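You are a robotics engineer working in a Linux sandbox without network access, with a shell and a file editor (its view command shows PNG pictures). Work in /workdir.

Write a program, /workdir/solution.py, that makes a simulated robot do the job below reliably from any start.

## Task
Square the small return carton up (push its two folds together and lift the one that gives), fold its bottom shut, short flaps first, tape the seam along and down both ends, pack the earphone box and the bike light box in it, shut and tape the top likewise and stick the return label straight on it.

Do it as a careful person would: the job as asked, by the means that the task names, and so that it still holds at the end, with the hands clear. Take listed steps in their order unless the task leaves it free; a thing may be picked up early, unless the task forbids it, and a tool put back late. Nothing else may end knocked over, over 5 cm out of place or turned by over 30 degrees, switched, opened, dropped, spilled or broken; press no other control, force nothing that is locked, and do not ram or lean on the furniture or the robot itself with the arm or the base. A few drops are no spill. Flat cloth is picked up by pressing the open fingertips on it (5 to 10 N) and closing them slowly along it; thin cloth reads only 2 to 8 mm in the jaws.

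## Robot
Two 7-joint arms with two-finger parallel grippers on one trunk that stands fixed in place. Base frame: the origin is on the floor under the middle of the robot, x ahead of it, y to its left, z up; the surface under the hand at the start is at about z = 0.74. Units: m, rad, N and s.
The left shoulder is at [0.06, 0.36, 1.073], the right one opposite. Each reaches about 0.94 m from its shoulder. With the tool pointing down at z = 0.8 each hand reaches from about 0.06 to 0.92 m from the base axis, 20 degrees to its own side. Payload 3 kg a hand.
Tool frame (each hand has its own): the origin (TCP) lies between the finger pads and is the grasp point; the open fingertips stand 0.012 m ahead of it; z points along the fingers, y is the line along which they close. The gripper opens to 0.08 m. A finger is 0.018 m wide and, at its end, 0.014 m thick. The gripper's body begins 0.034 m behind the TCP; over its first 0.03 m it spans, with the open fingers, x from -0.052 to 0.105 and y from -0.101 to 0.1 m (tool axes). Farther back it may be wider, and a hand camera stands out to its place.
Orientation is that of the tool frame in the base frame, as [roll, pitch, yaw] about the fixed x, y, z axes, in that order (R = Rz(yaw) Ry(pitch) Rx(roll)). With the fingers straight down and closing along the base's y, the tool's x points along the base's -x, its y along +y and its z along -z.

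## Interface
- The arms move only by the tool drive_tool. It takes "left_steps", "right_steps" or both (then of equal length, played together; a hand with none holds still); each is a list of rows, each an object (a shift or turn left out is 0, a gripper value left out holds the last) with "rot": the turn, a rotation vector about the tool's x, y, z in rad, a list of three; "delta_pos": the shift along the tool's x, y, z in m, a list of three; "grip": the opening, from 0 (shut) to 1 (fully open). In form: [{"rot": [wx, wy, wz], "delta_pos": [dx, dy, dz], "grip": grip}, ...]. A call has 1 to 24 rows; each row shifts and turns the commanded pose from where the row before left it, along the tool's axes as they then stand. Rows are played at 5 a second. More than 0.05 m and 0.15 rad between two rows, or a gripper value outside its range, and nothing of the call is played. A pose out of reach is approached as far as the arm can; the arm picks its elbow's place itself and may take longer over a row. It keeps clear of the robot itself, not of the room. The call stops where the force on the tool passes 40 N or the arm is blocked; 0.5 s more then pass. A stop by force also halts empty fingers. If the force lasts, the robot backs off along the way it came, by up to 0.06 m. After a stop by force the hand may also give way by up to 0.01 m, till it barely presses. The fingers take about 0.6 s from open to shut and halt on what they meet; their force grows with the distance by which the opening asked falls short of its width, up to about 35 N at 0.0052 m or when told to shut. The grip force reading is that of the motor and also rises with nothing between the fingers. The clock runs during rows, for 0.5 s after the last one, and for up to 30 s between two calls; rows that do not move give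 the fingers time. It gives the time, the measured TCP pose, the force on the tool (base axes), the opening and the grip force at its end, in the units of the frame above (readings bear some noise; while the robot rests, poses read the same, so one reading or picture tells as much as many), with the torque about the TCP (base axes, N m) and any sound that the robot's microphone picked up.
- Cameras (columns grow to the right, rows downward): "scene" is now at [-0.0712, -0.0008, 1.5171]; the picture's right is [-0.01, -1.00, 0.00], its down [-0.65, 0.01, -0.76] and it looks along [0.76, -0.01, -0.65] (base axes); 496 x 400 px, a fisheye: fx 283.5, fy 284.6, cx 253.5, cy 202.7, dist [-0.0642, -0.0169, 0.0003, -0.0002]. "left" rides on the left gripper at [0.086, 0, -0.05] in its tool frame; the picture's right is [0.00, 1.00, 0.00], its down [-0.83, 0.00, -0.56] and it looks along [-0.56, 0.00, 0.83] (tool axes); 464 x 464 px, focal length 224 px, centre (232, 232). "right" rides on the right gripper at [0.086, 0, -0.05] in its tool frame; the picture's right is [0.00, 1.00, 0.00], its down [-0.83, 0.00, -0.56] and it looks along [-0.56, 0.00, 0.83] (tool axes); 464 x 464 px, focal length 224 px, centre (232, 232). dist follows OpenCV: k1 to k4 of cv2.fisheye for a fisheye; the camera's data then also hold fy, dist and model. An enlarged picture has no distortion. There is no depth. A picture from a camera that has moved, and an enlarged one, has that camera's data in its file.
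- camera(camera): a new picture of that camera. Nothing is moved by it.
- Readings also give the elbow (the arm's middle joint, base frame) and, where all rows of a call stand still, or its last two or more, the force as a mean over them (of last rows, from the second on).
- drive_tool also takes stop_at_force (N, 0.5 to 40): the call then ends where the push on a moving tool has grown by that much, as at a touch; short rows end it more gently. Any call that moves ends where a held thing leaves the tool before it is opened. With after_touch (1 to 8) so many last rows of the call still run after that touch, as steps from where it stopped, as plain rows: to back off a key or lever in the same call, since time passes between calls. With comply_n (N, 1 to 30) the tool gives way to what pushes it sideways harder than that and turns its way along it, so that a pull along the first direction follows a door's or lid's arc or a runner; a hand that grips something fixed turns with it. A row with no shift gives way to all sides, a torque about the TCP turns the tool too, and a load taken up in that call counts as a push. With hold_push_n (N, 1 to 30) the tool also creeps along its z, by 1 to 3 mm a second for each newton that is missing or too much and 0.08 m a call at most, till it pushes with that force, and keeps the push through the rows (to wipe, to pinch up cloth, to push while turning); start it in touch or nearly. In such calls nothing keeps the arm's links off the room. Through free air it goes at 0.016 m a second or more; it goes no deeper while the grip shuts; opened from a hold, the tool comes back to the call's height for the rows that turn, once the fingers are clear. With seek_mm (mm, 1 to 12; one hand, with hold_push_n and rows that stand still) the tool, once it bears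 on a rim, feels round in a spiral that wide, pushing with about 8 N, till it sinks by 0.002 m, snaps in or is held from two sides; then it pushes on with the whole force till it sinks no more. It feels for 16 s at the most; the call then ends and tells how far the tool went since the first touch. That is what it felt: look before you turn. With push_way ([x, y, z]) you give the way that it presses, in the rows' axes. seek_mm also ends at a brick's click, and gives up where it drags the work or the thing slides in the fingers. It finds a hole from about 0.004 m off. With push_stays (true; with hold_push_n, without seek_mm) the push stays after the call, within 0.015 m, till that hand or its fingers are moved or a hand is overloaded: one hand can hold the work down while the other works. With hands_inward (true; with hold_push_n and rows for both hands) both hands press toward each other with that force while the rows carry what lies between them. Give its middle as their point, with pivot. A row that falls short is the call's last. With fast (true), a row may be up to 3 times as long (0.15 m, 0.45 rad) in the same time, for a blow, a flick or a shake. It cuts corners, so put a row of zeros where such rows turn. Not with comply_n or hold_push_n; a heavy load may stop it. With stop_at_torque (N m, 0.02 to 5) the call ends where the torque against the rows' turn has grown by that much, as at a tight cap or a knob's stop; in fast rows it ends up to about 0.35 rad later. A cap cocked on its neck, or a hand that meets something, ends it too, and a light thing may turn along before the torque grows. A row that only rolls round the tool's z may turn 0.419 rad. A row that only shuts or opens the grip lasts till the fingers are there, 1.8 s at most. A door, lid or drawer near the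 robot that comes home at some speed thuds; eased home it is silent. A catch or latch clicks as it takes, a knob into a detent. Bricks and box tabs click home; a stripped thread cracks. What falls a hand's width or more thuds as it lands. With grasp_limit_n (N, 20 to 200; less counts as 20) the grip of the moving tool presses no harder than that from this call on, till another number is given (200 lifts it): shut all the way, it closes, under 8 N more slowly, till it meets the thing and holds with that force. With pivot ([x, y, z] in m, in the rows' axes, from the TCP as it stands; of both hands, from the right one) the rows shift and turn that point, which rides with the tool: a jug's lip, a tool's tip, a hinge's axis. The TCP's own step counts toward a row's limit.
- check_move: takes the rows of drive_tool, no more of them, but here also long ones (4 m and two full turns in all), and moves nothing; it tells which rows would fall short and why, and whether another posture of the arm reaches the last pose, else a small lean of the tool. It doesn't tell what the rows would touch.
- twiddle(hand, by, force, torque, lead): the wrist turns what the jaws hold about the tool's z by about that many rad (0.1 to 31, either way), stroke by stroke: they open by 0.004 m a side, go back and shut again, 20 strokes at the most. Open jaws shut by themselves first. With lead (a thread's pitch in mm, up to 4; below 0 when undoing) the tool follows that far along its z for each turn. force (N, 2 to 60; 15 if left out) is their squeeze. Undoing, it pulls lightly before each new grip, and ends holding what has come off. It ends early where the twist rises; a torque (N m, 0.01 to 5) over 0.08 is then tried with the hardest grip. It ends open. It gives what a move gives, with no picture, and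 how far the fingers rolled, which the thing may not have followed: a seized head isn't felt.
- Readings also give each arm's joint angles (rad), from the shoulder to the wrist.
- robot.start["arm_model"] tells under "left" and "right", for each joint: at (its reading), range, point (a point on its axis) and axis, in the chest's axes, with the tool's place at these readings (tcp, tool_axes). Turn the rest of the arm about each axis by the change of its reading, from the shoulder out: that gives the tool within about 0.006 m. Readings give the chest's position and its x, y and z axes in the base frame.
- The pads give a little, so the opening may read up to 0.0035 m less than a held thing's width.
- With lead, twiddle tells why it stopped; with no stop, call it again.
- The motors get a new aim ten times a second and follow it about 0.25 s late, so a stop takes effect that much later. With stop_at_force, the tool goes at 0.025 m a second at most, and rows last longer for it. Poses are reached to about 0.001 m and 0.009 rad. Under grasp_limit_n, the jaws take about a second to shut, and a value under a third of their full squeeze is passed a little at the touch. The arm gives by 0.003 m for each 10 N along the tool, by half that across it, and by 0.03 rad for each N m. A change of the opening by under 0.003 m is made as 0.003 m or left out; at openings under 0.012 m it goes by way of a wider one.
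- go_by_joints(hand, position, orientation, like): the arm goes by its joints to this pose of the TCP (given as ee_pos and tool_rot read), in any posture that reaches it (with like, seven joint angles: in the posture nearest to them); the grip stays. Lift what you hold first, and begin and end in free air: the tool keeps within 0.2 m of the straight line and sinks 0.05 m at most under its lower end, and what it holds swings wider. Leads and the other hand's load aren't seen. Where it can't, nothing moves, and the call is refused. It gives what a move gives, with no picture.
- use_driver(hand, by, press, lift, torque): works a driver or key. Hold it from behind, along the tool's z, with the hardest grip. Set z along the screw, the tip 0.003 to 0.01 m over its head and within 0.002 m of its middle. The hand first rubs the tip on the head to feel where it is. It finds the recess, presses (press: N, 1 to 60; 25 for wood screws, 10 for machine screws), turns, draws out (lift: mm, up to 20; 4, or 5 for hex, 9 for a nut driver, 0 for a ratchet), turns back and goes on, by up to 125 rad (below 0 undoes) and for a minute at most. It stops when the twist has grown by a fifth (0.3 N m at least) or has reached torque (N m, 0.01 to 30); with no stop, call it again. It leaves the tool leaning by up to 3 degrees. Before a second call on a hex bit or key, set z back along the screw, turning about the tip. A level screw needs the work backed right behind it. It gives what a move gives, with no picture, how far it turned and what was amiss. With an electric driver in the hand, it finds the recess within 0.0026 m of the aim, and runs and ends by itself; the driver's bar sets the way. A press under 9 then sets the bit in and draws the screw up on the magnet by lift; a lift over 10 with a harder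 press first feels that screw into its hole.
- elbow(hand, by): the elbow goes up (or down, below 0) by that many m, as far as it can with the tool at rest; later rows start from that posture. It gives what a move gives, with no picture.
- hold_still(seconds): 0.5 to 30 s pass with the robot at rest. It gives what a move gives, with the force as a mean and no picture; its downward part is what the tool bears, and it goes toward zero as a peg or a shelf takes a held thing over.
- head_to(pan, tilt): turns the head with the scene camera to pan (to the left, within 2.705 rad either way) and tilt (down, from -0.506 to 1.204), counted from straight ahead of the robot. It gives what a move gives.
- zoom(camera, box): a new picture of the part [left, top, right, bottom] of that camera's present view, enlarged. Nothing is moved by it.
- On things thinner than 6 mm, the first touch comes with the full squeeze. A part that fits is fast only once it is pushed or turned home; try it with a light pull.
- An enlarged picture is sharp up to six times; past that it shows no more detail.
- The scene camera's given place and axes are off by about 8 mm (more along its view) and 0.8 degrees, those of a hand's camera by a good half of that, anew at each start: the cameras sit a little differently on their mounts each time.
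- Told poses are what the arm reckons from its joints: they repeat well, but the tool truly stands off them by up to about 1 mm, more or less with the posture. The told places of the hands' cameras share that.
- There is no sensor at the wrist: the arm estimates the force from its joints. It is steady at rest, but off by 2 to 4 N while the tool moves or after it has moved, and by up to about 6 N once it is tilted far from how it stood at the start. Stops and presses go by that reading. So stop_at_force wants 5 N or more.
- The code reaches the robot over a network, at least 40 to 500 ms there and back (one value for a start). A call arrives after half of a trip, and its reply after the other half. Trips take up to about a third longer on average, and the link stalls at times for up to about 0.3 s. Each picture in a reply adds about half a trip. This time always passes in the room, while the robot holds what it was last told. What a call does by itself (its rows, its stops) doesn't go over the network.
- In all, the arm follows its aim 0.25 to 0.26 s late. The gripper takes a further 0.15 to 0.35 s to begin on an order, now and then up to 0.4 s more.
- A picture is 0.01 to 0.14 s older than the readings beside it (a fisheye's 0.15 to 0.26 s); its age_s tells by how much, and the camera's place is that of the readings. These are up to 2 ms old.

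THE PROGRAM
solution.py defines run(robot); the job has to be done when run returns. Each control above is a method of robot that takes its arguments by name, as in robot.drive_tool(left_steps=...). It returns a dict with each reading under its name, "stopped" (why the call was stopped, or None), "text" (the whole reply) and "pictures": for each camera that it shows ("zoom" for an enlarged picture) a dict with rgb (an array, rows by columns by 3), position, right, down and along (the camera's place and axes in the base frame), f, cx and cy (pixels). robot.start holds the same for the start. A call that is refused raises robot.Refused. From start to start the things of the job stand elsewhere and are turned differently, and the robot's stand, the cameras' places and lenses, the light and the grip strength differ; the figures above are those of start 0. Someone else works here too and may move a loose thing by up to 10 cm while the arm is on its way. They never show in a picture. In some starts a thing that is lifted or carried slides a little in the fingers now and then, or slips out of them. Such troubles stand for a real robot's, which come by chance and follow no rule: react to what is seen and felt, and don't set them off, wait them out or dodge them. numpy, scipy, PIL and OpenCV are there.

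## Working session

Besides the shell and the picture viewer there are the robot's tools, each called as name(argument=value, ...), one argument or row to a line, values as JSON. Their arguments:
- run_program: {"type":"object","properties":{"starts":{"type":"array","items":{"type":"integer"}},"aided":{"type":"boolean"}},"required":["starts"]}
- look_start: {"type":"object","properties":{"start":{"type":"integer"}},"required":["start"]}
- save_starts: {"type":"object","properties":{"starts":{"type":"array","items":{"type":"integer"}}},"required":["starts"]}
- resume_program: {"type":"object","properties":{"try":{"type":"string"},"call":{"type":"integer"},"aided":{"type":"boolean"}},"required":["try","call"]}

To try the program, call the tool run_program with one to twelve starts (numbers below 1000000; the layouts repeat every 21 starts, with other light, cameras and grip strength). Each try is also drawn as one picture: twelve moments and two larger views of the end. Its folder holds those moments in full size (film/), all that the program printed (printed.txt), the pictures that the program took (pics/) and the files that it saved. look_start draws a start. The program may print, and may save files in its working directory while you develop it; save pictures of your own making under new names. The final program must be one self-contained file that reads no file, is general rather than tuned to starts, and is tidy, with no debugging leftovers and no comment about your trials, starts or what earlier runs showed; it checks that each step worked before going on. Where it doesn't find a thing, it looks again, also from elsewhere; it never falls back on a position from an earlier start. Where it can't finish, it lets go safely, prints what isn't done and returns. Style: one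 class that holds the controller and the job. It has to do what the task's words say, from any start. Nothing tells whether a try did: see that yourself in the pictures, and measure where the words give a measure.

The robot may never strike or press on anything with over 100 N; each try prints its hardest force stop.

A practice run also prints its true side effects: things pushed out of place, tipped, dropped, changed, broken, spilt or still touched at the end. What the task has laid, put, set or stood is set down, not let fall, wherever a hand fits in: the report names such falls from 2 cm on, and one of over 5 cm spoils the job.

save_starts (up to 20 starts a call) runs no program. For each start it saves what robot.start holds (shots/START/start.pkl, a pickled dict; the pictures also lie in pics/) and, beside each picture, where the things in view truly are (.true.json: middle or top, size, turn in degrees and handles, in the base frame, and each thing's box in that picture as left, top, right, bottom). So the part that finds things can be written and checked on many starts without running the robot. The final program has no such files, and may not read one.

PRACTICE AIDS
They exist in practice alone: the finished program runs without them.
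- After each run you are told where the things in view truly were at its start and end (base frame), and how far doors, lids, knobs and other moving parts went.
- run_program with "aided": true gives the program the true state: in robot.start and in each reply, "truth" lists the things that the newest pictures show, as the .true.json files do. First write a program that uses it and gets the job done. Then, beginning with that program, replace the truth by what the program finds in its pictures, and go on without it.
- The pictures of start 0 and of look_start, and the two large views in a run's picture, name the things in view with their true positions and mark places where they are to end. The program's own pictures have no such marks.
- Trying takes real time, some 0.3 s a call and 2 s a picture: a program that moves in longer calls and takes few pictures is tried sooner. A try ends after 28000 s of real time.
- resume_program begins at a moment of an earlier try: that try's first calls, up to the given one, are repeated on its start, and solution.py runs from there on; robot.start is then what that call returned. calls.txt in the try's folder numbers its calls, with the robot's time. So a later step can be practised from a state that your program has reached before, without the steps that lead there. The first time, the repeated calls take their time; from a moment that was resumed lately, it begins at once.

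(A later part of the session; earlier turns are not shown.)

run_program(
  starts=[9,11,12,14,15,17,1,4,7,16],
  aided=true,
)

```text
start 9: the program ran to its end; ended at 819 s after 408 calls; force stops 0; side effects: none; picture: runs/068_start9/film.png
truly, at the start (base frame, m): small return carton middle [0.695, 0.055, 0.742], turned -90.0 degrees; earphone box middle [0.585, 0.317, 0.757], turned 111.0 degrees; small return carton inside top [0.653, 0.055, 0.818], turned -90.0 degrees; bike light box middle [0.826, 0.333, 0.76], turned -40.0 degrees; return label middle [0.738, -0.475, 0.815], turned -90.0 degrees; small return carton back bottom flap middle [0.609, -0.095, 0.751], turned to 0.0 degrees (shut 90.0, open 0.0); red tape gun middle [0.719, -0.312, 0.769], turned 0.0 degrees; small return carton back wall middle [0.695, -0.095, 0.751], turned to 178.0 degrees (shut 90.0, open 0.0); small return carton left bottom flap middle [0.613, 0.09, 0.748], turned to 0.0 degrees (shut 90.0, open 0.0); small return carton left wall middle [0.695, 0.09, 0.748], turned to 2.0 degrees (shut 90.0, open 0.0); small return carton back top flap middle [0.781, -0.095, 0.751], turned to 0.0 degrees (shut 90.0, open 0.0); small return carton front bottom flap middle [0.609, 0.055, 0.742], turned to 0.0 degrees (shut 90.0, open 0.0); small return carton left top flap middle [0.777, 0.09, 0.748], turned to 0.0 degrees (shut 90.0, open 0.0); label feeder middle [0.771, -0.475, 0.777], turned -90.0 degrees; small return carton front top flap middle [0.781, 0.055, 0.742], turned to 0.0 degrees (shut 90.0, open 0.0)
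truly, at the end (base frame, m): small return carton middle [0.663, 0.076, 0.79], turned -20.0 degrees; bike light box middle [0.641, 0.007, 0.797], turned -20.0 degrees; return label middle [0.738, -0.475, 0.815], turned -90.0 degrees; small return carton back top flap middle [0.625, -0.042, 0.861], turned to 52.2 degrees (shut 90.0, open 0.0); small return carton front top flap middle [0.653, 0.048, 0.862], turned to 52.0 degrees (shut 90.0, open 0.0); small return carton left top flap middle [0.57, 0.03, 0.835], turned to 88.7 degrees (shut 90.0, open 0.0)
truly, parts that move: small return carton back bottom flap turns from 90 (shut) to 0 (open) degrees: 0 at the start, -2.2 to 90 on the way, 90 at the end; small return carton back wall turns from 90 (shut) to 0 (open) degrees: 178 at the start, 45 to 178 on the way, 92.3 at the end; small return carton left bottom flap turns from 90 (shut) to 0 (open) degrees: 0 at the start, -0.1 to 122.7 on the way, 89.7 at the end; small return carton left wall turns from 90 (shut) to 0 (open) degrees: 2 at the start, 2 to 135 on the way, 87.7 at the end; small return carton back top flap turns from 90 (shut) to 0 (open) degrees: 0 at the start, -51.3 to 89 on the way, 52.2 at the end; small return carton front bottom flap turns from 90 (shut) to 0 (open) degrees: 0 at the start, 0 to 90.3 on the way, 90 at the end; small return carton left top flap turns from 90 (shut) to 0 (open) degrees: 0 at the start, 0 to 112.4 on the way, 88.7 at the end; small return carton front top flap turns from 90 (shut) to 0 (open) degrees: 0 at the start, -52.6 to 88.9 on the way, 52 at the end
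Mishap: stopped in row 10 (right hand): the held thing left the tool; the commanded pose is now the measured one
Mishap: the tape gun is not to be seen
The tape gun is not back in its place.
Mishap: the tape gun is not to be seen
Mishap: the tape gun is not to be seen
The tape gun is not back in its place.
FAILED in tape2 RuntimeError('the tape gun cannot be brought back to its place')

start 11: the program ran to its end; ended at 1366 s after 569 calls; force stops 0; side effects: none; picture: runs/068_start11/film.png
truly, at the start (base frame, m): earphone box middle [0.714, 0.309, 0.757], turned 180.0 degrees; small return carton inside top [0.653, 0.105, 0.818], turned -90.0 degrees; bike light box middle [0.806, 0.388, 0.76], turned -151.0 degrees; return label middle [0.715, -0.417, 0.815], turned -117.0 degrees; small return carton back bottom flap middle [0.609, -0.044, 0.751], turned to 0.0 degrees (shut 90.0, open 0.0); red tape gun middle [0.722, -0.214, 0.769], turned -1.0 degrees; small return carton back wall middle [0.695, -0.044, 0.751], turned to 178.0 degrees (shut 90.0, open 0.0); small return carton back top flap middle [0.781, -0.045, 0.751], turned to 0.0 degrees (shut 90.0, open 0.0); small return carton front bottom flap middle [0.609, 0.105, 0.742], turned to 0.0 degrees (shut 90.0, open 0.0); small return carton left bottom flap middle [0.612, 0.141, 0.748], turned to 0.0 degrees (shut 90.0, open 0.0); label feeder middle [0.745, -0.432, 0.777], turned -117.0 degrees; small return carton left wall middle [0.695, 0.141, 0.748], turned to 2.0 degrees (shut 90.0, open 0.0); small return carton front top flap middle [0.781, 0.105, 0.742], turned to 0.0 degrees (shut 90.0, open 0.0); small return carton left top flap middle [0.777, 0.14,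 0.748], turned to 0.0 degrees (shut 90.0, open 0.0)
truly, at the end (base frame, m): small return carton middle [0.663, 0.089, 0.79], turned -21.0 degrees; return label middle [0.649, 0.051, 0.84], turned -110.0 degrees; small return carton left top flap middle [0.57, 0.043, 0.834], turned to 89.7 degrees (shut 90.0, open 0.0); small return carton front top flap middle [0.65, 0.053, 0.838], turned to 89.9 degrees (shut 90.0, open 0.0); small return carton left wall middle [0.534, 0.055, 0.79], turned to 88.2 degrees (shut 90.0, open 0.0); small return carton back top flap middle [0.627, -0.021, 0.838], turned to 89.9 degrees (shut 90.0, open 0.0)
truly, parts that move: small return carton back bottom flap turns from 90 (shut) to 0 (open) degrees: 0 at the start, -3.5 to 90.3 on the way, 89.9 at the end; small return carton back wall turns from 90 (shut) to 0 (open) degrees: 178 at the start, 45 to 178 on the way, 91.8 at the end; small return carton back top flap turns from 90 (shut) to 0 (open) degrees: 0 at the start, -52.2 to 90.3 on the way, 89.9 at the end; small return carton front bottom flap turns from 90 (shut) to 0 (open) degrees: 0 at the start, -2.4 to 90.3 on the way, 89.9 at the end; small return carton left bottom flap turns from 90 (shut) to 0 (open) degrees: 0 at the start, -0.1 to 124 on the way, 89.7 at the end; small return carton left wall turns from 90 (shut) to 0 (open) degrees: 2 at the start, 2 to 135 on the way, 88.2 at the end; small return carton front top flap turns from 90 (shut) to 0 (open) degrees: 0 at the start, -51.5 to 90 on the way, 89.9 at the end; small return carton left top flap turns from 90 (shut) to 0 (open) degrees: 0 at the start, -0.7 to 120.2 on the way, 89.7 at the end
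DONE up to label

start 12: the program ran to its end; ended at 1177 s after 488 calls; force stops 0; side effects: none; picture: runs/068_start12/film.png
truly, at the start (base frame, m): small return carton middle [0.695, 0.155, 0.742], turned -90.0 degrees; earphone box middle [0.696, 0.408, 0.757], turned 88.0 degrees; small return carton inside top [0.653, 0.155, 0.818], turned -90.0 degrees; bike light box middle [0.895, 0.309, 0.76], turned 0.0 degrees; return label middle [0.738, -0.375, 0.815], turned -90.0 degrees; red tape gun middle [0.719, -0.212, 0.769], turned 0.0 degrees; small return carton right bottom flap middle [0.613, -0.03, 0.744], turned to -0.0 degrees (shut 90.0, open 0.0); small return carton back bottom flap middle [0.609, 0.005, 0.751], turned to 0.0 degrees (shut 90.0, open 0.0); small return carton right wall middle [0.695, -0.03, 0.744], turned to 2.0 degrees (shut 90.0, open 0.0); small return carton back wall middle [0.695, 0.005, 0.751], turned to 178.0 degrees (shut 90.0, open 0.0); small return carton left bottom flap middle [0.613, 0.19, 0.748], turned to 0.0 degrees (shut 90.0, open 0.0); label feeder middle [0.771, -0.375, 0.777], turned -90.0 degrees; small return carton left wall middle [0.695, 0.19, 0.748], turned to 2.0 degrees (shut 90.0, open 0.0); small return carton front bottom flap middle [0.609, 0.155, 0.742], turned to 0.0 degrees (shut 90.0, open 0.0); small return carton back top flap middle [0.781, 0.005, 0.751], turned to 0.0 degrees (shut 90.0, open 0.0); small return carton left top flap middle [0.777, 0.19, 0.748], turned to 0.0 degrees (shut 90.0, open 0.0)
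truly, at the end (base frame, m): small return carton middle [0.652, 0.116, 0.79], turned -15.0 degrees; return label middle [0.642, 0.08, 0.84], turned -105.0 degrees; small return carton left top flap middle [0.562, 0.061, 0.834], turned to 89.8 degrees (shut 90.0, open 0.0); small return carton front top flap middle [0.642, 0.079, 0.838], turned to 90.2 degrees (shut 90.0, open 0.0); small return carton left wall middle [0.525, 0.071, 0.79], turned to 88.8 degrees (shut 90.0, open 0.0)
truly, parts that move: small return carton right bottom flap turns from 90 (shut) to 0 (open) degrees: -0 at the start, -0 to 115.7 on the way, 89.7 at the end; small return carton back bottom flap turns from 90 (shut) to 0 (open) degrees: 0 at the start, -2.1 to 90.3 on the way, 89.9 at the end; small return carton right wall turns from 90 (shut) to 0 (open) degrees: 2 at the start, 2 to 92.6 on the way, 88.8 at the end; small return carton back wall turns from 90 (shut) to 0 (open) degrees: 178 at the start, 45 to 178 on the way, 91.2 at the end; small return carton left bottom flap turns from 90 (shut) to 0 (open) degrees: 0 at the start, -0.1 to 121.5 on the way, 89.7 at the end; small return carton left wall turns from 90 (shut) to 0 (open) degrees: 2 at the start, 2 to 135 on the way, 88.8 at the end; small return carton front bottom flap turns from 90 (shut) to 0 (open) degrees: 0 at the start, 0 to 90.3 on the way, 89.9 at the end; small return carton back top flap turns from 90 (shut) to 0 (open) degrees: 0 at the start, -51.5 to 89.9 on the way, 89.7 at the end
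DONE up to label

start 14: the program ran to its end; ended at 1581 s after 651 calls; force stops 0; side effects: none; picture: runs/068_start14/film.png
truly, at the start (base frame, m): small return carton middle [0.745, 0.155, 0.742], turned -90.0 degrees; earphone box middle [0.687, 0.331, 0.757], turned -177.0 degrees; small return carton inside top [0.703, 0.155, 0.818], turned -90.0 degrees; bike light box middle [0.838, 0.404, 0.76], turned -166.0 degrees; return label middle [0.788, -0.375, 0.815], turned -90.0 degrees; small return carton right bottom flap middle [0.663, -0.03, 0.744], turned to -0.0 degrees (shut 90.0, open 0.0); small return carton back bottom flap middle [0.659, 0.005, 0.751], turned to 0.0 degrees (shut 90.0, open 0.0); small return carton left bottom flap middle [0.663, 0.19, 0.748], turned to 0.0 degrees (shut 90.0, open 0.0); small return carton front bottom flap middle [0.659, 0.155, 0.742], turned to 0.0 degrees (shut 90.0, open 0.0); red tape gun middle [0.769, -0.212, 0.769], turned 0.0 degrees; small return carton back wall middle [0.745, 0.005, 0.751], turned to 178.0 degrees (shut 90.0, open 0.0); small return carton left wall middle [0.745, 0.19, 0.748], turned to 2.0 degrees (shut 90.0, open 0.0); small return carton left top flap middle [0.827, 0.19, 0.748], turned to 0.0 degrees (shut 90.0, open 0.0); small return carton back top flap middle [0.831, 0.005, 0.751], turned to 0.0 degrees (shut 90.0, open 0.0)
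truly, at the end (base frame, m): small return carton middle [0.635, 0.117, 0.79], turned -15.0 degrees; return label middle [0.622, 0.079, 0.84], turned -105.0 degrees; small return carton left top flap middle [0.546, 0.062, 0.834], turned to 89.7 degrees (shut 90.0, open 0.0); small return carton front top flap middle [0.625, 0.08, 0.838], turned to 89.9 degrees (shut 90.0, open 0.0); small return carton left wall middle [0.509, 0.071, 0.79], turned to 88.2 degrees (shut 90.0, open 0.0)
truly, parts that move: small return carton right bottom flap turns from 90 (shut) to 0 (open) degrees: -0 at the start, -1 to 115.9 on the way, 89.7 at the end; small return carton back bottom flap turns from 90 (shut) to 0 (open) degrees: 0 at the start, -3.2 to 90.3 on the way, 89.9 at the end; small return carton left bottom flap turns from 90 (shut) to 0 (open) degrees: 0 at the start, -0.1 to 126.3 on the way, 89.7 at the end; small return carton front bottom flap turns from 90 (shut) to 0 (open) degrees: 0 at the start, -2.2 to 90.3 on the way, 89.9 at the end; small return carton back wall turns from 90 (shut) to 0 (open) degrees: 178 at the start, 45 to 178 on the way, 91.8 at the end; small return carton left wall turns from 90 (shut) to 0 (open) degrees: 2 at the start, 2 to 135 on the way, 88.2 at the end; small return carton left top flap turns from 90 (shut) to 0 (open) degrees: 0 at the start, 0 to 117.6 on the way, 89.7 at the end; small return carton back top flap turns from 90 (shut) to 0 (open) degrees: 0 at the start, -53.2 to 90.1 on the way, 89.8 at the end
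Mishap: stopped in row 1 (left hand): the held thing left the tool; the commanded pose is now the measured one
DONE up to label

start 15: the program ran to its end; ended at 962 s after 465 calls; force stops 0; side effects: none; picture: runs/068_start15/film.png
truly, at the start (base frame, m): small return carton middle [0.659, 0.18, 0.742], turned -85.0 degrees; earphone box middle [0.685, 0.417, 0.757], turned -38.0 degrees; small return carton inside top [0.617, 0.176, 0.818], turned -85.0 degrees; bike light box middle [0.935, 0.289, 0.76], turned 127.0 degrees; return label middle [0.759, -0.404, 0.815], turned -98.0 degrees; small return carton left wall middle [0.655, 0.215, 0.748], turned to 2.0 degrees (shut 90.0, open 0.0); small return carton left bottom flap middle [0.573, 0.207, 0.748], turned to 0.0 degrees (shut 90.0, open 0.0); small return carton left top flap middle [0.737, 0.223, 0.748], turned to 0.0 degrees (shut 90.0, open 0.0); small return carton front bottom flap middle [0.573, 0.172, 0.742], turned to 0.0 degrees (shut 90.0, open 0.0); small return carton back bottom flap middle [0.587, 0.023, 0.751], turned to 0.0 degrees (shut 90.0, open 0.0); small return carton front top flap middle [0.745, 0.189, 0.742], turned to 0.0 degrees (shut 90.0, open 0.0); small return carton back wall middle [0.673, 0.031, 0.751], turned to 178.0 degrees (shut 90.0, open 0.0); small return carton back top flap middle [0.759, 0.039, 0.751], turned to 0.0 degrees (shut 90.0, open 0.0)
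truly, at the end (base frame, m): small return carton middle [0.648, 0.105, 0.79], turned -19.0 degrees; return label middle [0.633, 0.069, 0.84], turned -110.0 degrees; small return carton left top flap middle [0.554, 0.058, 0.834], turned to 89.8 degrees (shut 90.0, open 0.0); small return carton front top flap middle [0.636, 0.069, 0.838], turned to 90.1 degrees (shut 90.0, open 0.0); small return carton left wall middle [0.518, 0.07, 0.79], turned to 89.5 degrees (shut 90.0, open 0.0)
truly, parts that move: small return carton left wall turns from 90 (shut) to 0 (open) degrees: 2 at the start, 2 to 135 on the way, 89.5 at the end; small return carton left bottom flap turns from 90 (shut) to 0 (open) degrees: 0 at the start, 0 to 124.8 on the way, 89.7 at the end; small return carton left top flap turns from 90 (shut) to 0 (open) degrees: 0 at the start, 0 to 108.6 on the way, 89.8 at the end; small return carton front bottom flap turns from 90 (shut) to 0 (open) degrees: 0 at the start, 0 to 90.2 on the way, 89.9 at the end; small return carton back bottom flap turns from 90 (shut) to 0 (open) degrees: 0 at the start, -2.2 to 90.3 on the way, 89.9 at the end; small return carton front top flap turns from 90 (shut) to 0 (open) degrees: 0 at the start, -52.7 to 90.1 on the way, 90.1 at the end; small return carton back wall turns from 90 (shut) to 0 (open) degrees: 178 at the start, 45 to 178 on the way, 90.5 at the end; small return carton back top flap turns from 90 (shut) to 0 (open) degrees: 0 at the start, -52.5 to 90.3 on the way, 90.1 at the end
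DONE up to label

start 17: the program ran to its end; ended at 1262 s after 576 calls; force stops 0; side effects: none; picture: runs/068_start17/film.png
truly, at the start (base frame, m): earphone box middle [0.776, 0.382, 0.757], turned -17.0 degrees; small return carton inside top [0.658, 0.199, 0.818], turned -104.0 degrees; bike light box middle [0.662, 0.381, 0.76], turned 41.0 degrees; return label middle [0.664, -0.439, 0.815], turned -104.0 degrees; small return carton back bottom flap middle [0.579, 0.063, 0.751], turned to 0.0 degrees (shut 90.0, open 0.0); small return carton left bottom flap middle [0.627, 0.242, 0.748], turned to 0.0 degrees (shut 90.0, open 0.0); small return carton front bottom flap middle [0.615, 0.209, 0.742], turned to 0.0 degrees (shut 90.0, open 0.0); small return carton back wall middle [0.663, 0.043, 0.751], turned to 178.0 degrees (shut 90.0, open 0.0); small return carton left wall middle [0.707, 0.223, 0.748], turned to 2.0 degrees (shut 90.0, open 0.0); small return carton back top flap middle [0.747, 0.023, 0.751], turned to 0.0 degrees (shut 90.0, open 0.0); small return carton left top flap middle [0.787, 0.203, 0.748], turned to 0.0 degrees (shut 90.0, open 0.0); small return carton front top flap middle [0.782, 0.168, 0.742], turned to 0.0 degrees (shut 90.0, open 0.0)
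truly, at the end (base frame, m): small return carton middle [0.671, 0.079, 0.79], turned -21.0 degrees; return label middle [0.658, 0.042, 0.84], turned -111.0 degrees; small return carton left top flap middle [0.577, 0.034, 0.834], turned to 89.7 degrees (shut 90.0, open 0.0); small return carton front top flap middle [0.657, 0.043, 0.838], turned to 89.9 degrees (shut 90.0, open 0.0); small return carton back top flap middle [0.634, -0.031, 0.838], turned to 89.8 degrees (shut 90.0, open 0.0)
truly, parts that move: small return carton back bottom flap turns from 90 (shut) to 0 (open) degrees: 0 at the start, -4.9 to 90.3 on the way, 89.9 at the end; small return carton left bottom flap turns from 90 (shut) to 0 (open) degrees: 0 at the start, -0.3 to 122.2 on the way, 89.7 at the end; small return carton front bottom flap turns from 90 (shut) to 0 (open) degrees: 0 at the start, -3.5 to 90.3 on the way, 89.9 at the end; small return carton back wall turns from 90 (shut) to 0 (open) degrees: 178 at the start, 45 to 178 on the way, 92.1 at the end; small return carton left wall turns from 90 (shut) to 0 (open) degrees: 2 at the start, 2 to 135 on the way, 87.9 at the end; small return carton back top flap turns from 90 (shut) to 0 (open) degrees: 0 at the start, -52.4 to 90.1 on the way, 89.8 at the end; small return carton left top flap turns from 90 (shut) to 0 (open) degrees: 0 at the start, -0.9 to 120.1 on the way, 89.7 at the end; small return carton front top flap turns from 90 (shut) to 0 (open) degrees: 0 at the start, -52.2 to 90.3 on the way, 89.9 at the end
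Mishap: the earphone box is not in the hand
DONE up to label

start 1: the program ran to its end; ended at 907 s after 401 calls; force stops 0; side effects: none; picture: runs/068_start1/film.png
truly, at the start (base frame, m): small return carton middle [0.658, 0.227, 0.742], turned -62.0 degrees; earphone box middle [0.612, 0.441, 0.757], turned 65.0 degrees; small return carton inside top [0.621, 0.207, 0.818], turned -62.0 degrees; bike light box middle [0.643, 0.555, 0.76], turned -48.0 degrees; return label middle [0.635, -0.325, 0.815], turned -113.0 degrees; small return carton back bottom flap middle [0.653, 0.055, 0.751], turned to 0.0 degrees (shut 90.0, open 0.0); small return carton left bottom flap middle [0.569, 0.219, 0.748], turned to 0.0 degrees (shut 90.0, open 0.0); small return carton left wall middle [0.642, 0.258, 0.748], turned to 2.0 degrees (shut 90.0, open 0.0); small return carton front bottom flap middle [0.582, 0.187, 0.742], turned to 0.0 degrees (shut 90.0, open 0.0); small return carton back wall middle [0.729, 0.095, 0.751], turned to 178.0 degrees (shut 90.0, open 0.0); small return carton left top flap middle [0.714, 0.297, 0.748], turned to 0.0 degrees (shut 90.0, open 0.0); small return carton back top flap middle [0.805, 0.136, 0.751], turned to 0.0 degrees (shut 90.0, open 0.0); small return carton front top flap middle [0.734, 0.268, 0.742], turned to 0.0 degrees (shut 90.0, open 0.0)
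truly, at the end (base frame, m): small return carton middle [0.646, 0.141, 0.79], turned -14.0 degrees; bike light box middle [0.632, 0.07, 0.797], turned -14.0 degrees; return label middle [0.635, -0.325, 0.815], turned -113.0 degrees; small return carton left top flap middle [0.559, 0.085, 0.834], turned to 89.8 degrees (shut 90.0, open 0.0); small return carton front top flap middle [0.636, 0.104, 0.838], turned to 90.1 degrees (shut 90.0, open 0.0); label feeder middle [0.665, -0.338, 0.777], turned -113.0 degrees; small return carton left wall middle [0.521, 0.093, 0.79], turned to 87.8 degrees (shut 90.0, open 0.0); small return carton back top flap middle [0.623, 0.028, 0.838], turned to 90.0 degrees (shut 90.0, open 0.0)
truly, parts that move: small return carton back bottom flap turns from 90 (shut) to 0 (open) degrees: 0 at the start, -2.2 to 90.3 on the way, 90 at the end; small return carton left bottom flap turns from 90 (shut) to 0 (open) degrees: 0 at the start, -0.4 to 124.1 on the way, 89.7 at the end; small return carton left wall turns from 90 (shut) to 0 (open) degrees: 2 at the start, 2 to 135 on the way, 87.8 at the end; small return carton front bottom flap turns from 90 (shut) to 0 (open) degrees: 0 at the start, -1 to 90.3 on the way, 90 at the end; small return carton back wall turns from 90 (shut) to 0 (open) degrees: 178 at the start, 45 to 178 on the way, 92.2 at the end; small return carton left top flap turns from 90 (shut) to 0 (open) degrees: 0 at the start, -0.3 to 112.6 on the way, 89.8 at the end; small return carton back top flap turns from 90 (shut) to 0 (open) degrees: 0 at the start, -52.1 to 90.1 on the way, 90 at the end; small return carton front top flap turns from 90 (shut) to 0 (open) degrees: 0 at the start, -52.9 to 90.1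 on the way, 90.1 at the end
Mishap: the bike light box is not in the hand
FAILED in tape2 RuntimeError('stopped in row 13 (right hand): the arm was blocked (forearm on something outside); the commanded pose is now the measured one')

start 4: the program ran to its end; ended at 1260 s after 603 calls; force stops 0; side effects: none; picture: runs/068_start4/film.png
truly, at the start (base frame, m): small return carton middle [0.655, 0.216, 0.742], turned -69.0 degrees; earphone box middle [0.607, 0.414, 0.757], turned -32.0 degrees; small return carton inside top [0.615, 0.2, 0.818], turned -69.0 degrees; bike light box middle [0.798, 0.469, 0.76], turned -116.0 degrees; return label middle [0.718, -0.36, 0.815], turned -64.0 degrees; small return carton back bottom flap middle [0.629, 0.045, 0.751], turned to 0.0 degrees (shut 90.0, open 0.0); small return carton right bottom flap middle [0.646, 0.013, 0.744], turned to -0.0 degrees (shut 90.0, open 0.0); small return carton back wall middle [0.709, 0.076, 0.751], turned to 178.0 degrees (shut 90.0, open 0.0); red tape gun middle [0.738, -0.129, 0.769], turned -5.0 degrees; small return carton front bottom flap middle [0.574, 0.184, 0.742], turned to 0.0 degrees (shut 90.0, open 0.0); small return carton left bottom flap middle [0.565, 0.218, 0.748], turned to 0.0 degrees (shut 90.0, open 0.0); small return carton left wall middle [0.642, 0.248, 0.748], turned to 2.0 degrees (shut 90.0, open 0.0); small return carton back top flap middle [0.79, 0.108, 0.751], turned to 0.0 degrees (shut 90.0, open 0.0); label feeder middle [0.748, -0.346, 0.777], turned -64.0 degrees; small return carton left top flap middle [0.719, 0.278, 0.748], turned to 0.0 degrees (shut 90.0, open 0.0)
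truly, at the end (base frame, m): small return carton middle [0.634, 0.169, 0.79], turned -11.0 degrees; return label middle [0.628, 0.131, 0.84], turned -101.0 degrees; small return carton left top flap middle [0.55, 0.109, 0.834], turned to 89.7 degrees (shut 90.0, open 0.0); small return carton front top flap middle [0.627, 0.132, 0.838], turned to 90.0 degrees (shut 90.0, open 0.0); small return carton left wall middle [0.512, 0.115, 0.79], turned to 88.0 degrees (shut 90.0, open 0.0); small return carton back top flap middle [0.617, 0.055, 0.838], turned to 90.0 degrees (shut 90.0, open 0.0); small return carton right top flap middle [0.694, 0.078, 0.834], turned to 89.7 degrees (shut 90.0, open 0.0)
truly, parts that move: small return carton back bottom flap turns from 90 (shut) to 0 (open) degrees: 0 at the start, -5 to 90.2 on the way, 89.9 at the end; small return carton right bottom flap turns from 90 (shut) to 0 (open) degrees: -0 at the start, -0.2 to 115.5 on the way, 89.7 at the end; small return carton back wall turns from 90 (shut) to 0 (open) degrees: 178 at the start, 45 to 178 on the way, 92 at the end; small return carton front bottom flap turns from 90 (shut) to 0 (open) degrees: 0 at the start, -3.7 to 90.3 on the way, 89.9 at the end; small return carton left bottom flap turns from 90 (shut) to 0 (open) degrees: 0 at the start, 0 to 119.8 on the way, 89.7 at the end; small return carton left wall turns from 90 (shut) to 0 (open) degrees: 2 at the start, 2 to 135 on the way, 88 at the end; small return carton back top flap turns from 90 (shut) to 0 (open) degrees: 0 at the start, -51.7 to 90.3 on the way, 90 at the end; small return carton left top flap turns from 90 (shut) to 0 (open) degrees: 0 at the start, 0 to 116.6 on the way, 89.7 at the end
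Mishap: stopped in row 2 (left hand): the held thing left the tool; the commanded pose is now the measured one
DONE up to label

start 7: the program ran to its end; ended at 964 s after 444 calls; force stops 0; side effects: none; picture: runs/068_start7/film.png
truly, at the start (base frame, m): small return carton middle [0.678, 0.144, 0.742], turned -95.0 degrees; earphone box middle [0.599, 0.476, 0.757], turned 149.0 degrees; small return carton inside top [0.636, 0.147, 0.818], turned -95.0 degrees; bike light box middle [0.845, 0.339, 0.76], turned 141.0 degrees; return label middle [0.738, -0.375, 0.815], turned -90.0 degrees; small return carton back bottom flap middle [0.58, 0.002, 0.751], turned to 0.0 degrees (shut 90.0, open 0.0); small return carton left bottom flap middle [0.599, 0.186, 0.748], turned to 0.0 degrees (shut 90.0, open 0.0); small return carton back wall middle [0.666, -0.006, 0.751], turned to 178.0 degrees (shut 90.0, open 0.0); small return carton left wall middle [0.681, 0.179, 0.748], turned to 2.0 degrees (shut 90.0, open 0.0); small return carton front bottom flap middle [0.592, 0.151, 0.742], turned to 0.0 degrees (shut 90.0, open 0.0); small return carton left top flap middle [0.763, 0.172, 0.748], turned to 0.0 degrees (shut 90.0, open 0.0); small return carton back top flap middle [0.752, -0.013, 0.751], turned to 0.0 degrees (shut 90.0, open 0.0); red tape gun middle [0.719, -0.212, 0.769], turned 0.0 degrees; small return carton front top flap middle [0.764, 0.137, 0.742], turned to 0.0 degrees (shut 90.0, open 0.0)
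truly, at the end (base frame, m): small return carton middle [0.655, 0.113, 0.79], turned -17.0 degrees; return label middle [0.643, 0.076, 0.84], turned -107.0 degrees; small return carton left top flap middle [0.565, 0.062, 0.834], turned to 89.7 degrees (shut 90.0, open 0.0); small return carton front top flap middle [0.643, 0.077, 0.838], turned to 90.0 degrees (shut 90.0, open 0.0); small return carton left wall middle [0.528, 0.072, 0.79], turned to 87.8 degrees (shut 90.0, open 0.0)
truly, parts that move: small return carton back bottom flap turns from 90 (shut) to 0 (open) degrees: 0 at the start, -2.2 to 90.2 on the way, 89.9 at the end; small return carton left bottom flap turns from 90 (shut) to 0 (open) degrees: 0 at the start, -0.5 to 123.3 on the way, 89.7 at the end; small return carton back wall turns from 90 (shut) to 0 (open) degrees: 178 at the start, 45 to 178 on the way, 92.2 at the end; small return carton left wall turns from 90 (shut) to 0 (open) degrees: 2 at the start, 2 to 135 on the way, 87.8 at the end; small return carton front bottom flap turns from 90 (shut) to 0 (open) degrees: 0 at the start, 0 to 90.3 on the way, 89.9 at the end; small return carton left top flap turns from 90 (shut) to 0 (open) degrees: 0 at the start, -0.1 to 111.4 on the way, 89.7 at the end; small return carton back top flap turns from 90 (shut) to 0 (open) degrees: 0 at the start, -52.5 to 90 on the way, 89.8 at the end; small return carton front top flap turns from 90 (shut) to 0 (open) degrees: 0 at the start, -52 to 90.2 on the way, 90 at the end
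DONE up to label

start 16: the program ran to its end; ended at 1357 s after 561 calls; force stops 0; side effects: none; picture: runs/068_start16/film.png
truly, at the start (base frame, m): small return carton middle [0.658, 0.023, 0.742], turned -71.0 degrees; earphone box middle [0.874, 0.115, 0.757], turned 29.0 degrees; small return carton inside top [0.618, 0.01, 0.818], turned -71.0 degrees; bike light box middle [0.725, 0.267, 0.76], turned 105.0 degrees; return label middle [0.627, -0.506, 0.815], turned -86.0 degrees; small return carton back bottom flap middle [0.624, -0.146, 0.751], turned to 0.0 degrees (shut 90.0, open 0.0); red tape gun middle [0.752, -0.32, 0.769], turned -4.0 degrees; small return carton back wall middle [0.706, -0.119, 0.751], turned to 178.0 degrees (shut 90.0, open 0.0); label feeder middle [0.66, -0.503, 0.777], turned -86.0 degrees; small return carton front bottom flap middle [0.576, -0.005, 0.742], turned to 0.0 degrees (shut 90.0, open 0.0); small return carton back top flap middle [0.788, -0.091, 0.751], turned to 0.0 degrees (shut 90.0, open 0.0); small return carton left bottom flap middle [0.568, 0.03, 0.748], turned to 0.0 degrees (shut 90.0, open 0.0); small return carton left top flap middle [0.724, 0.083, 0.748], turned to 0.0 degrees (shut 90.0, open 0.0); small return carton left wall middle [0.646, 0.057, 0.748], turned to 2.0 degrees (shut 90.0, open 0.0)
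truly, at the end (base frame, m): small return carton middle [0.66, 0.086, 0.79], turned -21.0 degrees; return label middle [0.647, 0.048, 0.84], turned -111.0 degrees; small return carton left top flap middle [0.567, 0.042, 0.834], turned to 89.7 degrees (shut 90.0, open 0.0); small return carton front top flap middle [0.646, 0.051, 0.838], turned to 89.9 degrees (shut 90.0, open 0.0); small return carton back top flap middle [0.623, -0.023, 0.838], turned to 89.9 degrees (shut 90.0, open 0.0); small return carton left wall middle [0.531, 0.054, 0.79], turned to 87.8 degrees (shut 90.0, open 0.0)
truly, parts that move: small return carton back bottom flap turns from 90 (shut) to 0 (open) degrees: 0 at the start, -3.8 to 90.2 on the way, 89.9 at the end; small return carton back wall turns from 90 (shut) to 0 (open) degrees: 178 at the start, 45 to 178 on the way, 92.2 at the end; small return carton front bottom flap turns from 90 (shut) to 0 (open) degrees: 0 at the start, -2.5 to 90.3 on the way, 89.9 at the end; small return carton back top flap turns from 90 (shut) to 0 (open) degrees: 0 at the start, -51.8 to 90.1 on the way, 89.9 at the end; small return carton left bottom flap turns from 90 (shut) to 0 (open) degrees: 0 at the start, 0 to 123 on the way, 89.7 at the end; small return carton left top flap turns from 90 (shut) to 0 (open) degrees: 0 at the start, -0.6 to 115.3 on the way, 89.7 at the end; small return carton left wall turns from 90 (shut) to 0 (open) degrees: 2 at the start, 2 to 135 on the way, 87.8 at the end; small return carton front top flap turns from 90 (shut) to 0 (open) degrees: 0 at the start, -53.7 to 90.3 on the way, 89.9 at the end
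DONE up to label
```

```bash
cd /workdir; ls; wc -l job.py dev.py; cat lg.sh; ./lg.sh 068_start1 tape2 200 | tail -60
```

```text
base.py
dev.py
ed.py
el.sh
exp.py
exp0.py
final.py
job.py
kin.py
kp.py
last.sh
lg.sh
looks.py
lr.sh
mk.sh
mk2.py
mont.py
old
pics
runs
see.py
shots
solution.py
sq.py
start0
tmp
tv.py
tv2.py
vis.py
x.py
x_drop.py
x_sq.py
 1556 job.py
  134 dev.py
 1690 total
#!/bin/bash
# lg.sh RUN_DIR FROM_STEP
sed -n "/= $2/,\$p" runs/$1/log.txt | grep -v "^  File\|^    [a-z~]\|^     \|not listed\|^Traceback\|^$" | sed -E 's/ +/ /g; s/\[ /[/g; s/ \]/]/g; s/\. / /g; s/\.\]/]/g; s/array//g' | cut -c1-${3:-200}
===== tape2 call 341 clock 765.1
 > lay_strip #341
[777 #346] see tape gun 0.66 1.00 True: (0.797 -0.152 -8.5) d[0.6 -1] -0.5 tilt 0 z 0.769
[784 #348] gun gripped: l e[0.7 -1.2 5.4] F[-0 0 12] w79.0 r e[0.9 -1.2 -0.1] F[0 -2 1] w22.0 grip 45.4 0.1
[790 #351] gun slide [-0.5 -0.5 -6.3] 0.93:
[797 #354] press 0.0080 2.7: l e[0.7 -1.2 5.3] F[-1 0 12] w79.0 r e[1.8 -1.3 -0.4] F[3 -1 -3] w22.0
[798 #355] press 0.0120 5.4: l e[0.7 -1.2 5.3] F[-1 0 12] w79.0 r e[2.7 -1.5 -0.4] F[5 -1 -2] w22.0
[801 #356] roll [0.124 -0.033 6] 0.0120 5.9 heard: snap, rip: l e[0.7 -1.2 5.3] F[-1 0 12] w79.0 r e[2.5 -2.4 0] F[4 -1 -4] w22.0
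[803 #357] roll [0.124 -0.009 6] 0.0117 4.5 heard: rip: l e[0.7 -1.2 5.3] F[-1 0 12] w79.0 r e[3.4 -2.5 0.4] F[3 -2 -3] w22.0
[809 #360] press 0.0010 5.8: l e[0.6 -1.2 5.2] F[-0 0 12] w79.0 r e[-0.1 -1.3 1] F[-1 -3 3] w22.0
[811 #361] press 0.0019 8.8: l e[0.6 -1.2 5.2] F[0 0 12] w79.0 r e[0.1 -1.4 1.7] F[-2 -3 6] w22.0
[812 #362] roll [0.08 0.014 -4] 0.0019 6.7 heard: rip: l e[0.9 -1.3 5.1] F[0 0 11] w79.0 r e[-0.1 -0.6 1.5] F[-1 -2 4] w22.0
[814 #363] roll [0.055 0.014 -8] 0.0022 7.8 heard: rip: l e[0.9 -1.3 5.1] F[0 0 11] w79.0 r e[0.1 -1.2 2.2] F[-2 -0 5] w22.0
[824 #368] press 0.0022 8.1: l e[-0.1 -0.7 4.2] F[-3 3 15] w80.0 r e[-0.3 -0.8 2] F[-3 -1 6] w22.0
[828 #369] roll [0.023 0.014 -3.707] 0.0022 9.3 heard: rip, rip: l e[0 -0.7 4.2] F[-2 3 15] w80.0 r e[0.2 -0.3 1.7] F[-2 -0 7] w22.0
[831 #370] roll [-0.009 0.014 0.587] 0.0019 9.2 heard: rip, rip: l e[0 -0.7 4.2] F[-2 3 15] w80.0 r e[0.4 -1.3 1.5] F[-2 -2 7] w22.0
[834 #371] roll [-0.042 0.014 4.88] 0.0016 6.4 heard: rip: l e[0 -0.7 4.2] F[-2 3 15] w80.0 r e[0.5 -1 1.2] F[1 -1 4] w22.0
[837 #372] roll [-0.074 0.014 6] 0.0020 9.7 heard: rip: l e[0 -0.7 4.2] F[-2 3 15] w80.0 r e[0.6 -1.2 1.7] F[2 -4 7] w22.0
[840 #373] roll [-0.106 0.014 6] 0.0016 8.2 heard: rip: l e[0 -0.7 4.2] F[-2 3 15] w80.0 r e[0.6 -0.9 1.2] F[0 -2 6] w22.0
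[862 #378] press 0.0016 8.1: l e[1.4 -0.2 4.4] F[3 2 14] w80.0 r e[-3.7 -2.1 -1.4] F[-10 -3 -1] w22.0
[864 #379] roll [-0.124 -0.033 104] 0.0016 6.6 heard: rip: l e[1.4 -0.2 4.4] F[3 2 14] w80.0 r e[-3.4 -1.5 -1.8] F[-8 -3 0] w22.0
[867 #380] roll [-0.124 -0.056 104] 0.0015 8.4 heard: rip, snap, rip: l e[1.4 -0.2 4.4] F[3 2 14] w80.0 r e[-3.6 -1.4 -1.9] F[-10 -2 0] w22.0
 !! 382 right hand out of reach, approached as far as the arm can: row 1
 !! 384 right hand out of reach, approached as far as the arm can: row 1
 !! 386 right hand out of reach, approached as far as the arm can: row 1
[878 #386] away heard: snap: l e[1.4 -0.2 4.4] F[3 2 14] w80.0 r e[-0.7 -1.9 -2.3] F[-3 -1 -2] w22.0
 !! 388 right hand out of reach, approached as far as the arm can: row 1
[885 #390] gun slide [0.3 -1.1 -10.2] 0.88:
[892 #392] gun back: l e[1.3 -0.2 4.4] F[3 2 14] w80.0 r e[-0.5 -1.4 -0.1] F[-1 0 -3] w22.0
 !! 395 stopped in row 13 (right hand): the arm was blocked (forearm on something outside); the commanded pose is now the measured one
RuntimeError: stopped in row 13 (right hand): the arm was blocked (forearm on something outside); the commanded pose is now the measured one
[898 #395] failed: l e[0 0 0] F[1 1 0] w79.7 r e[0 0 0] F[-1 -2 0] w49.9
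```

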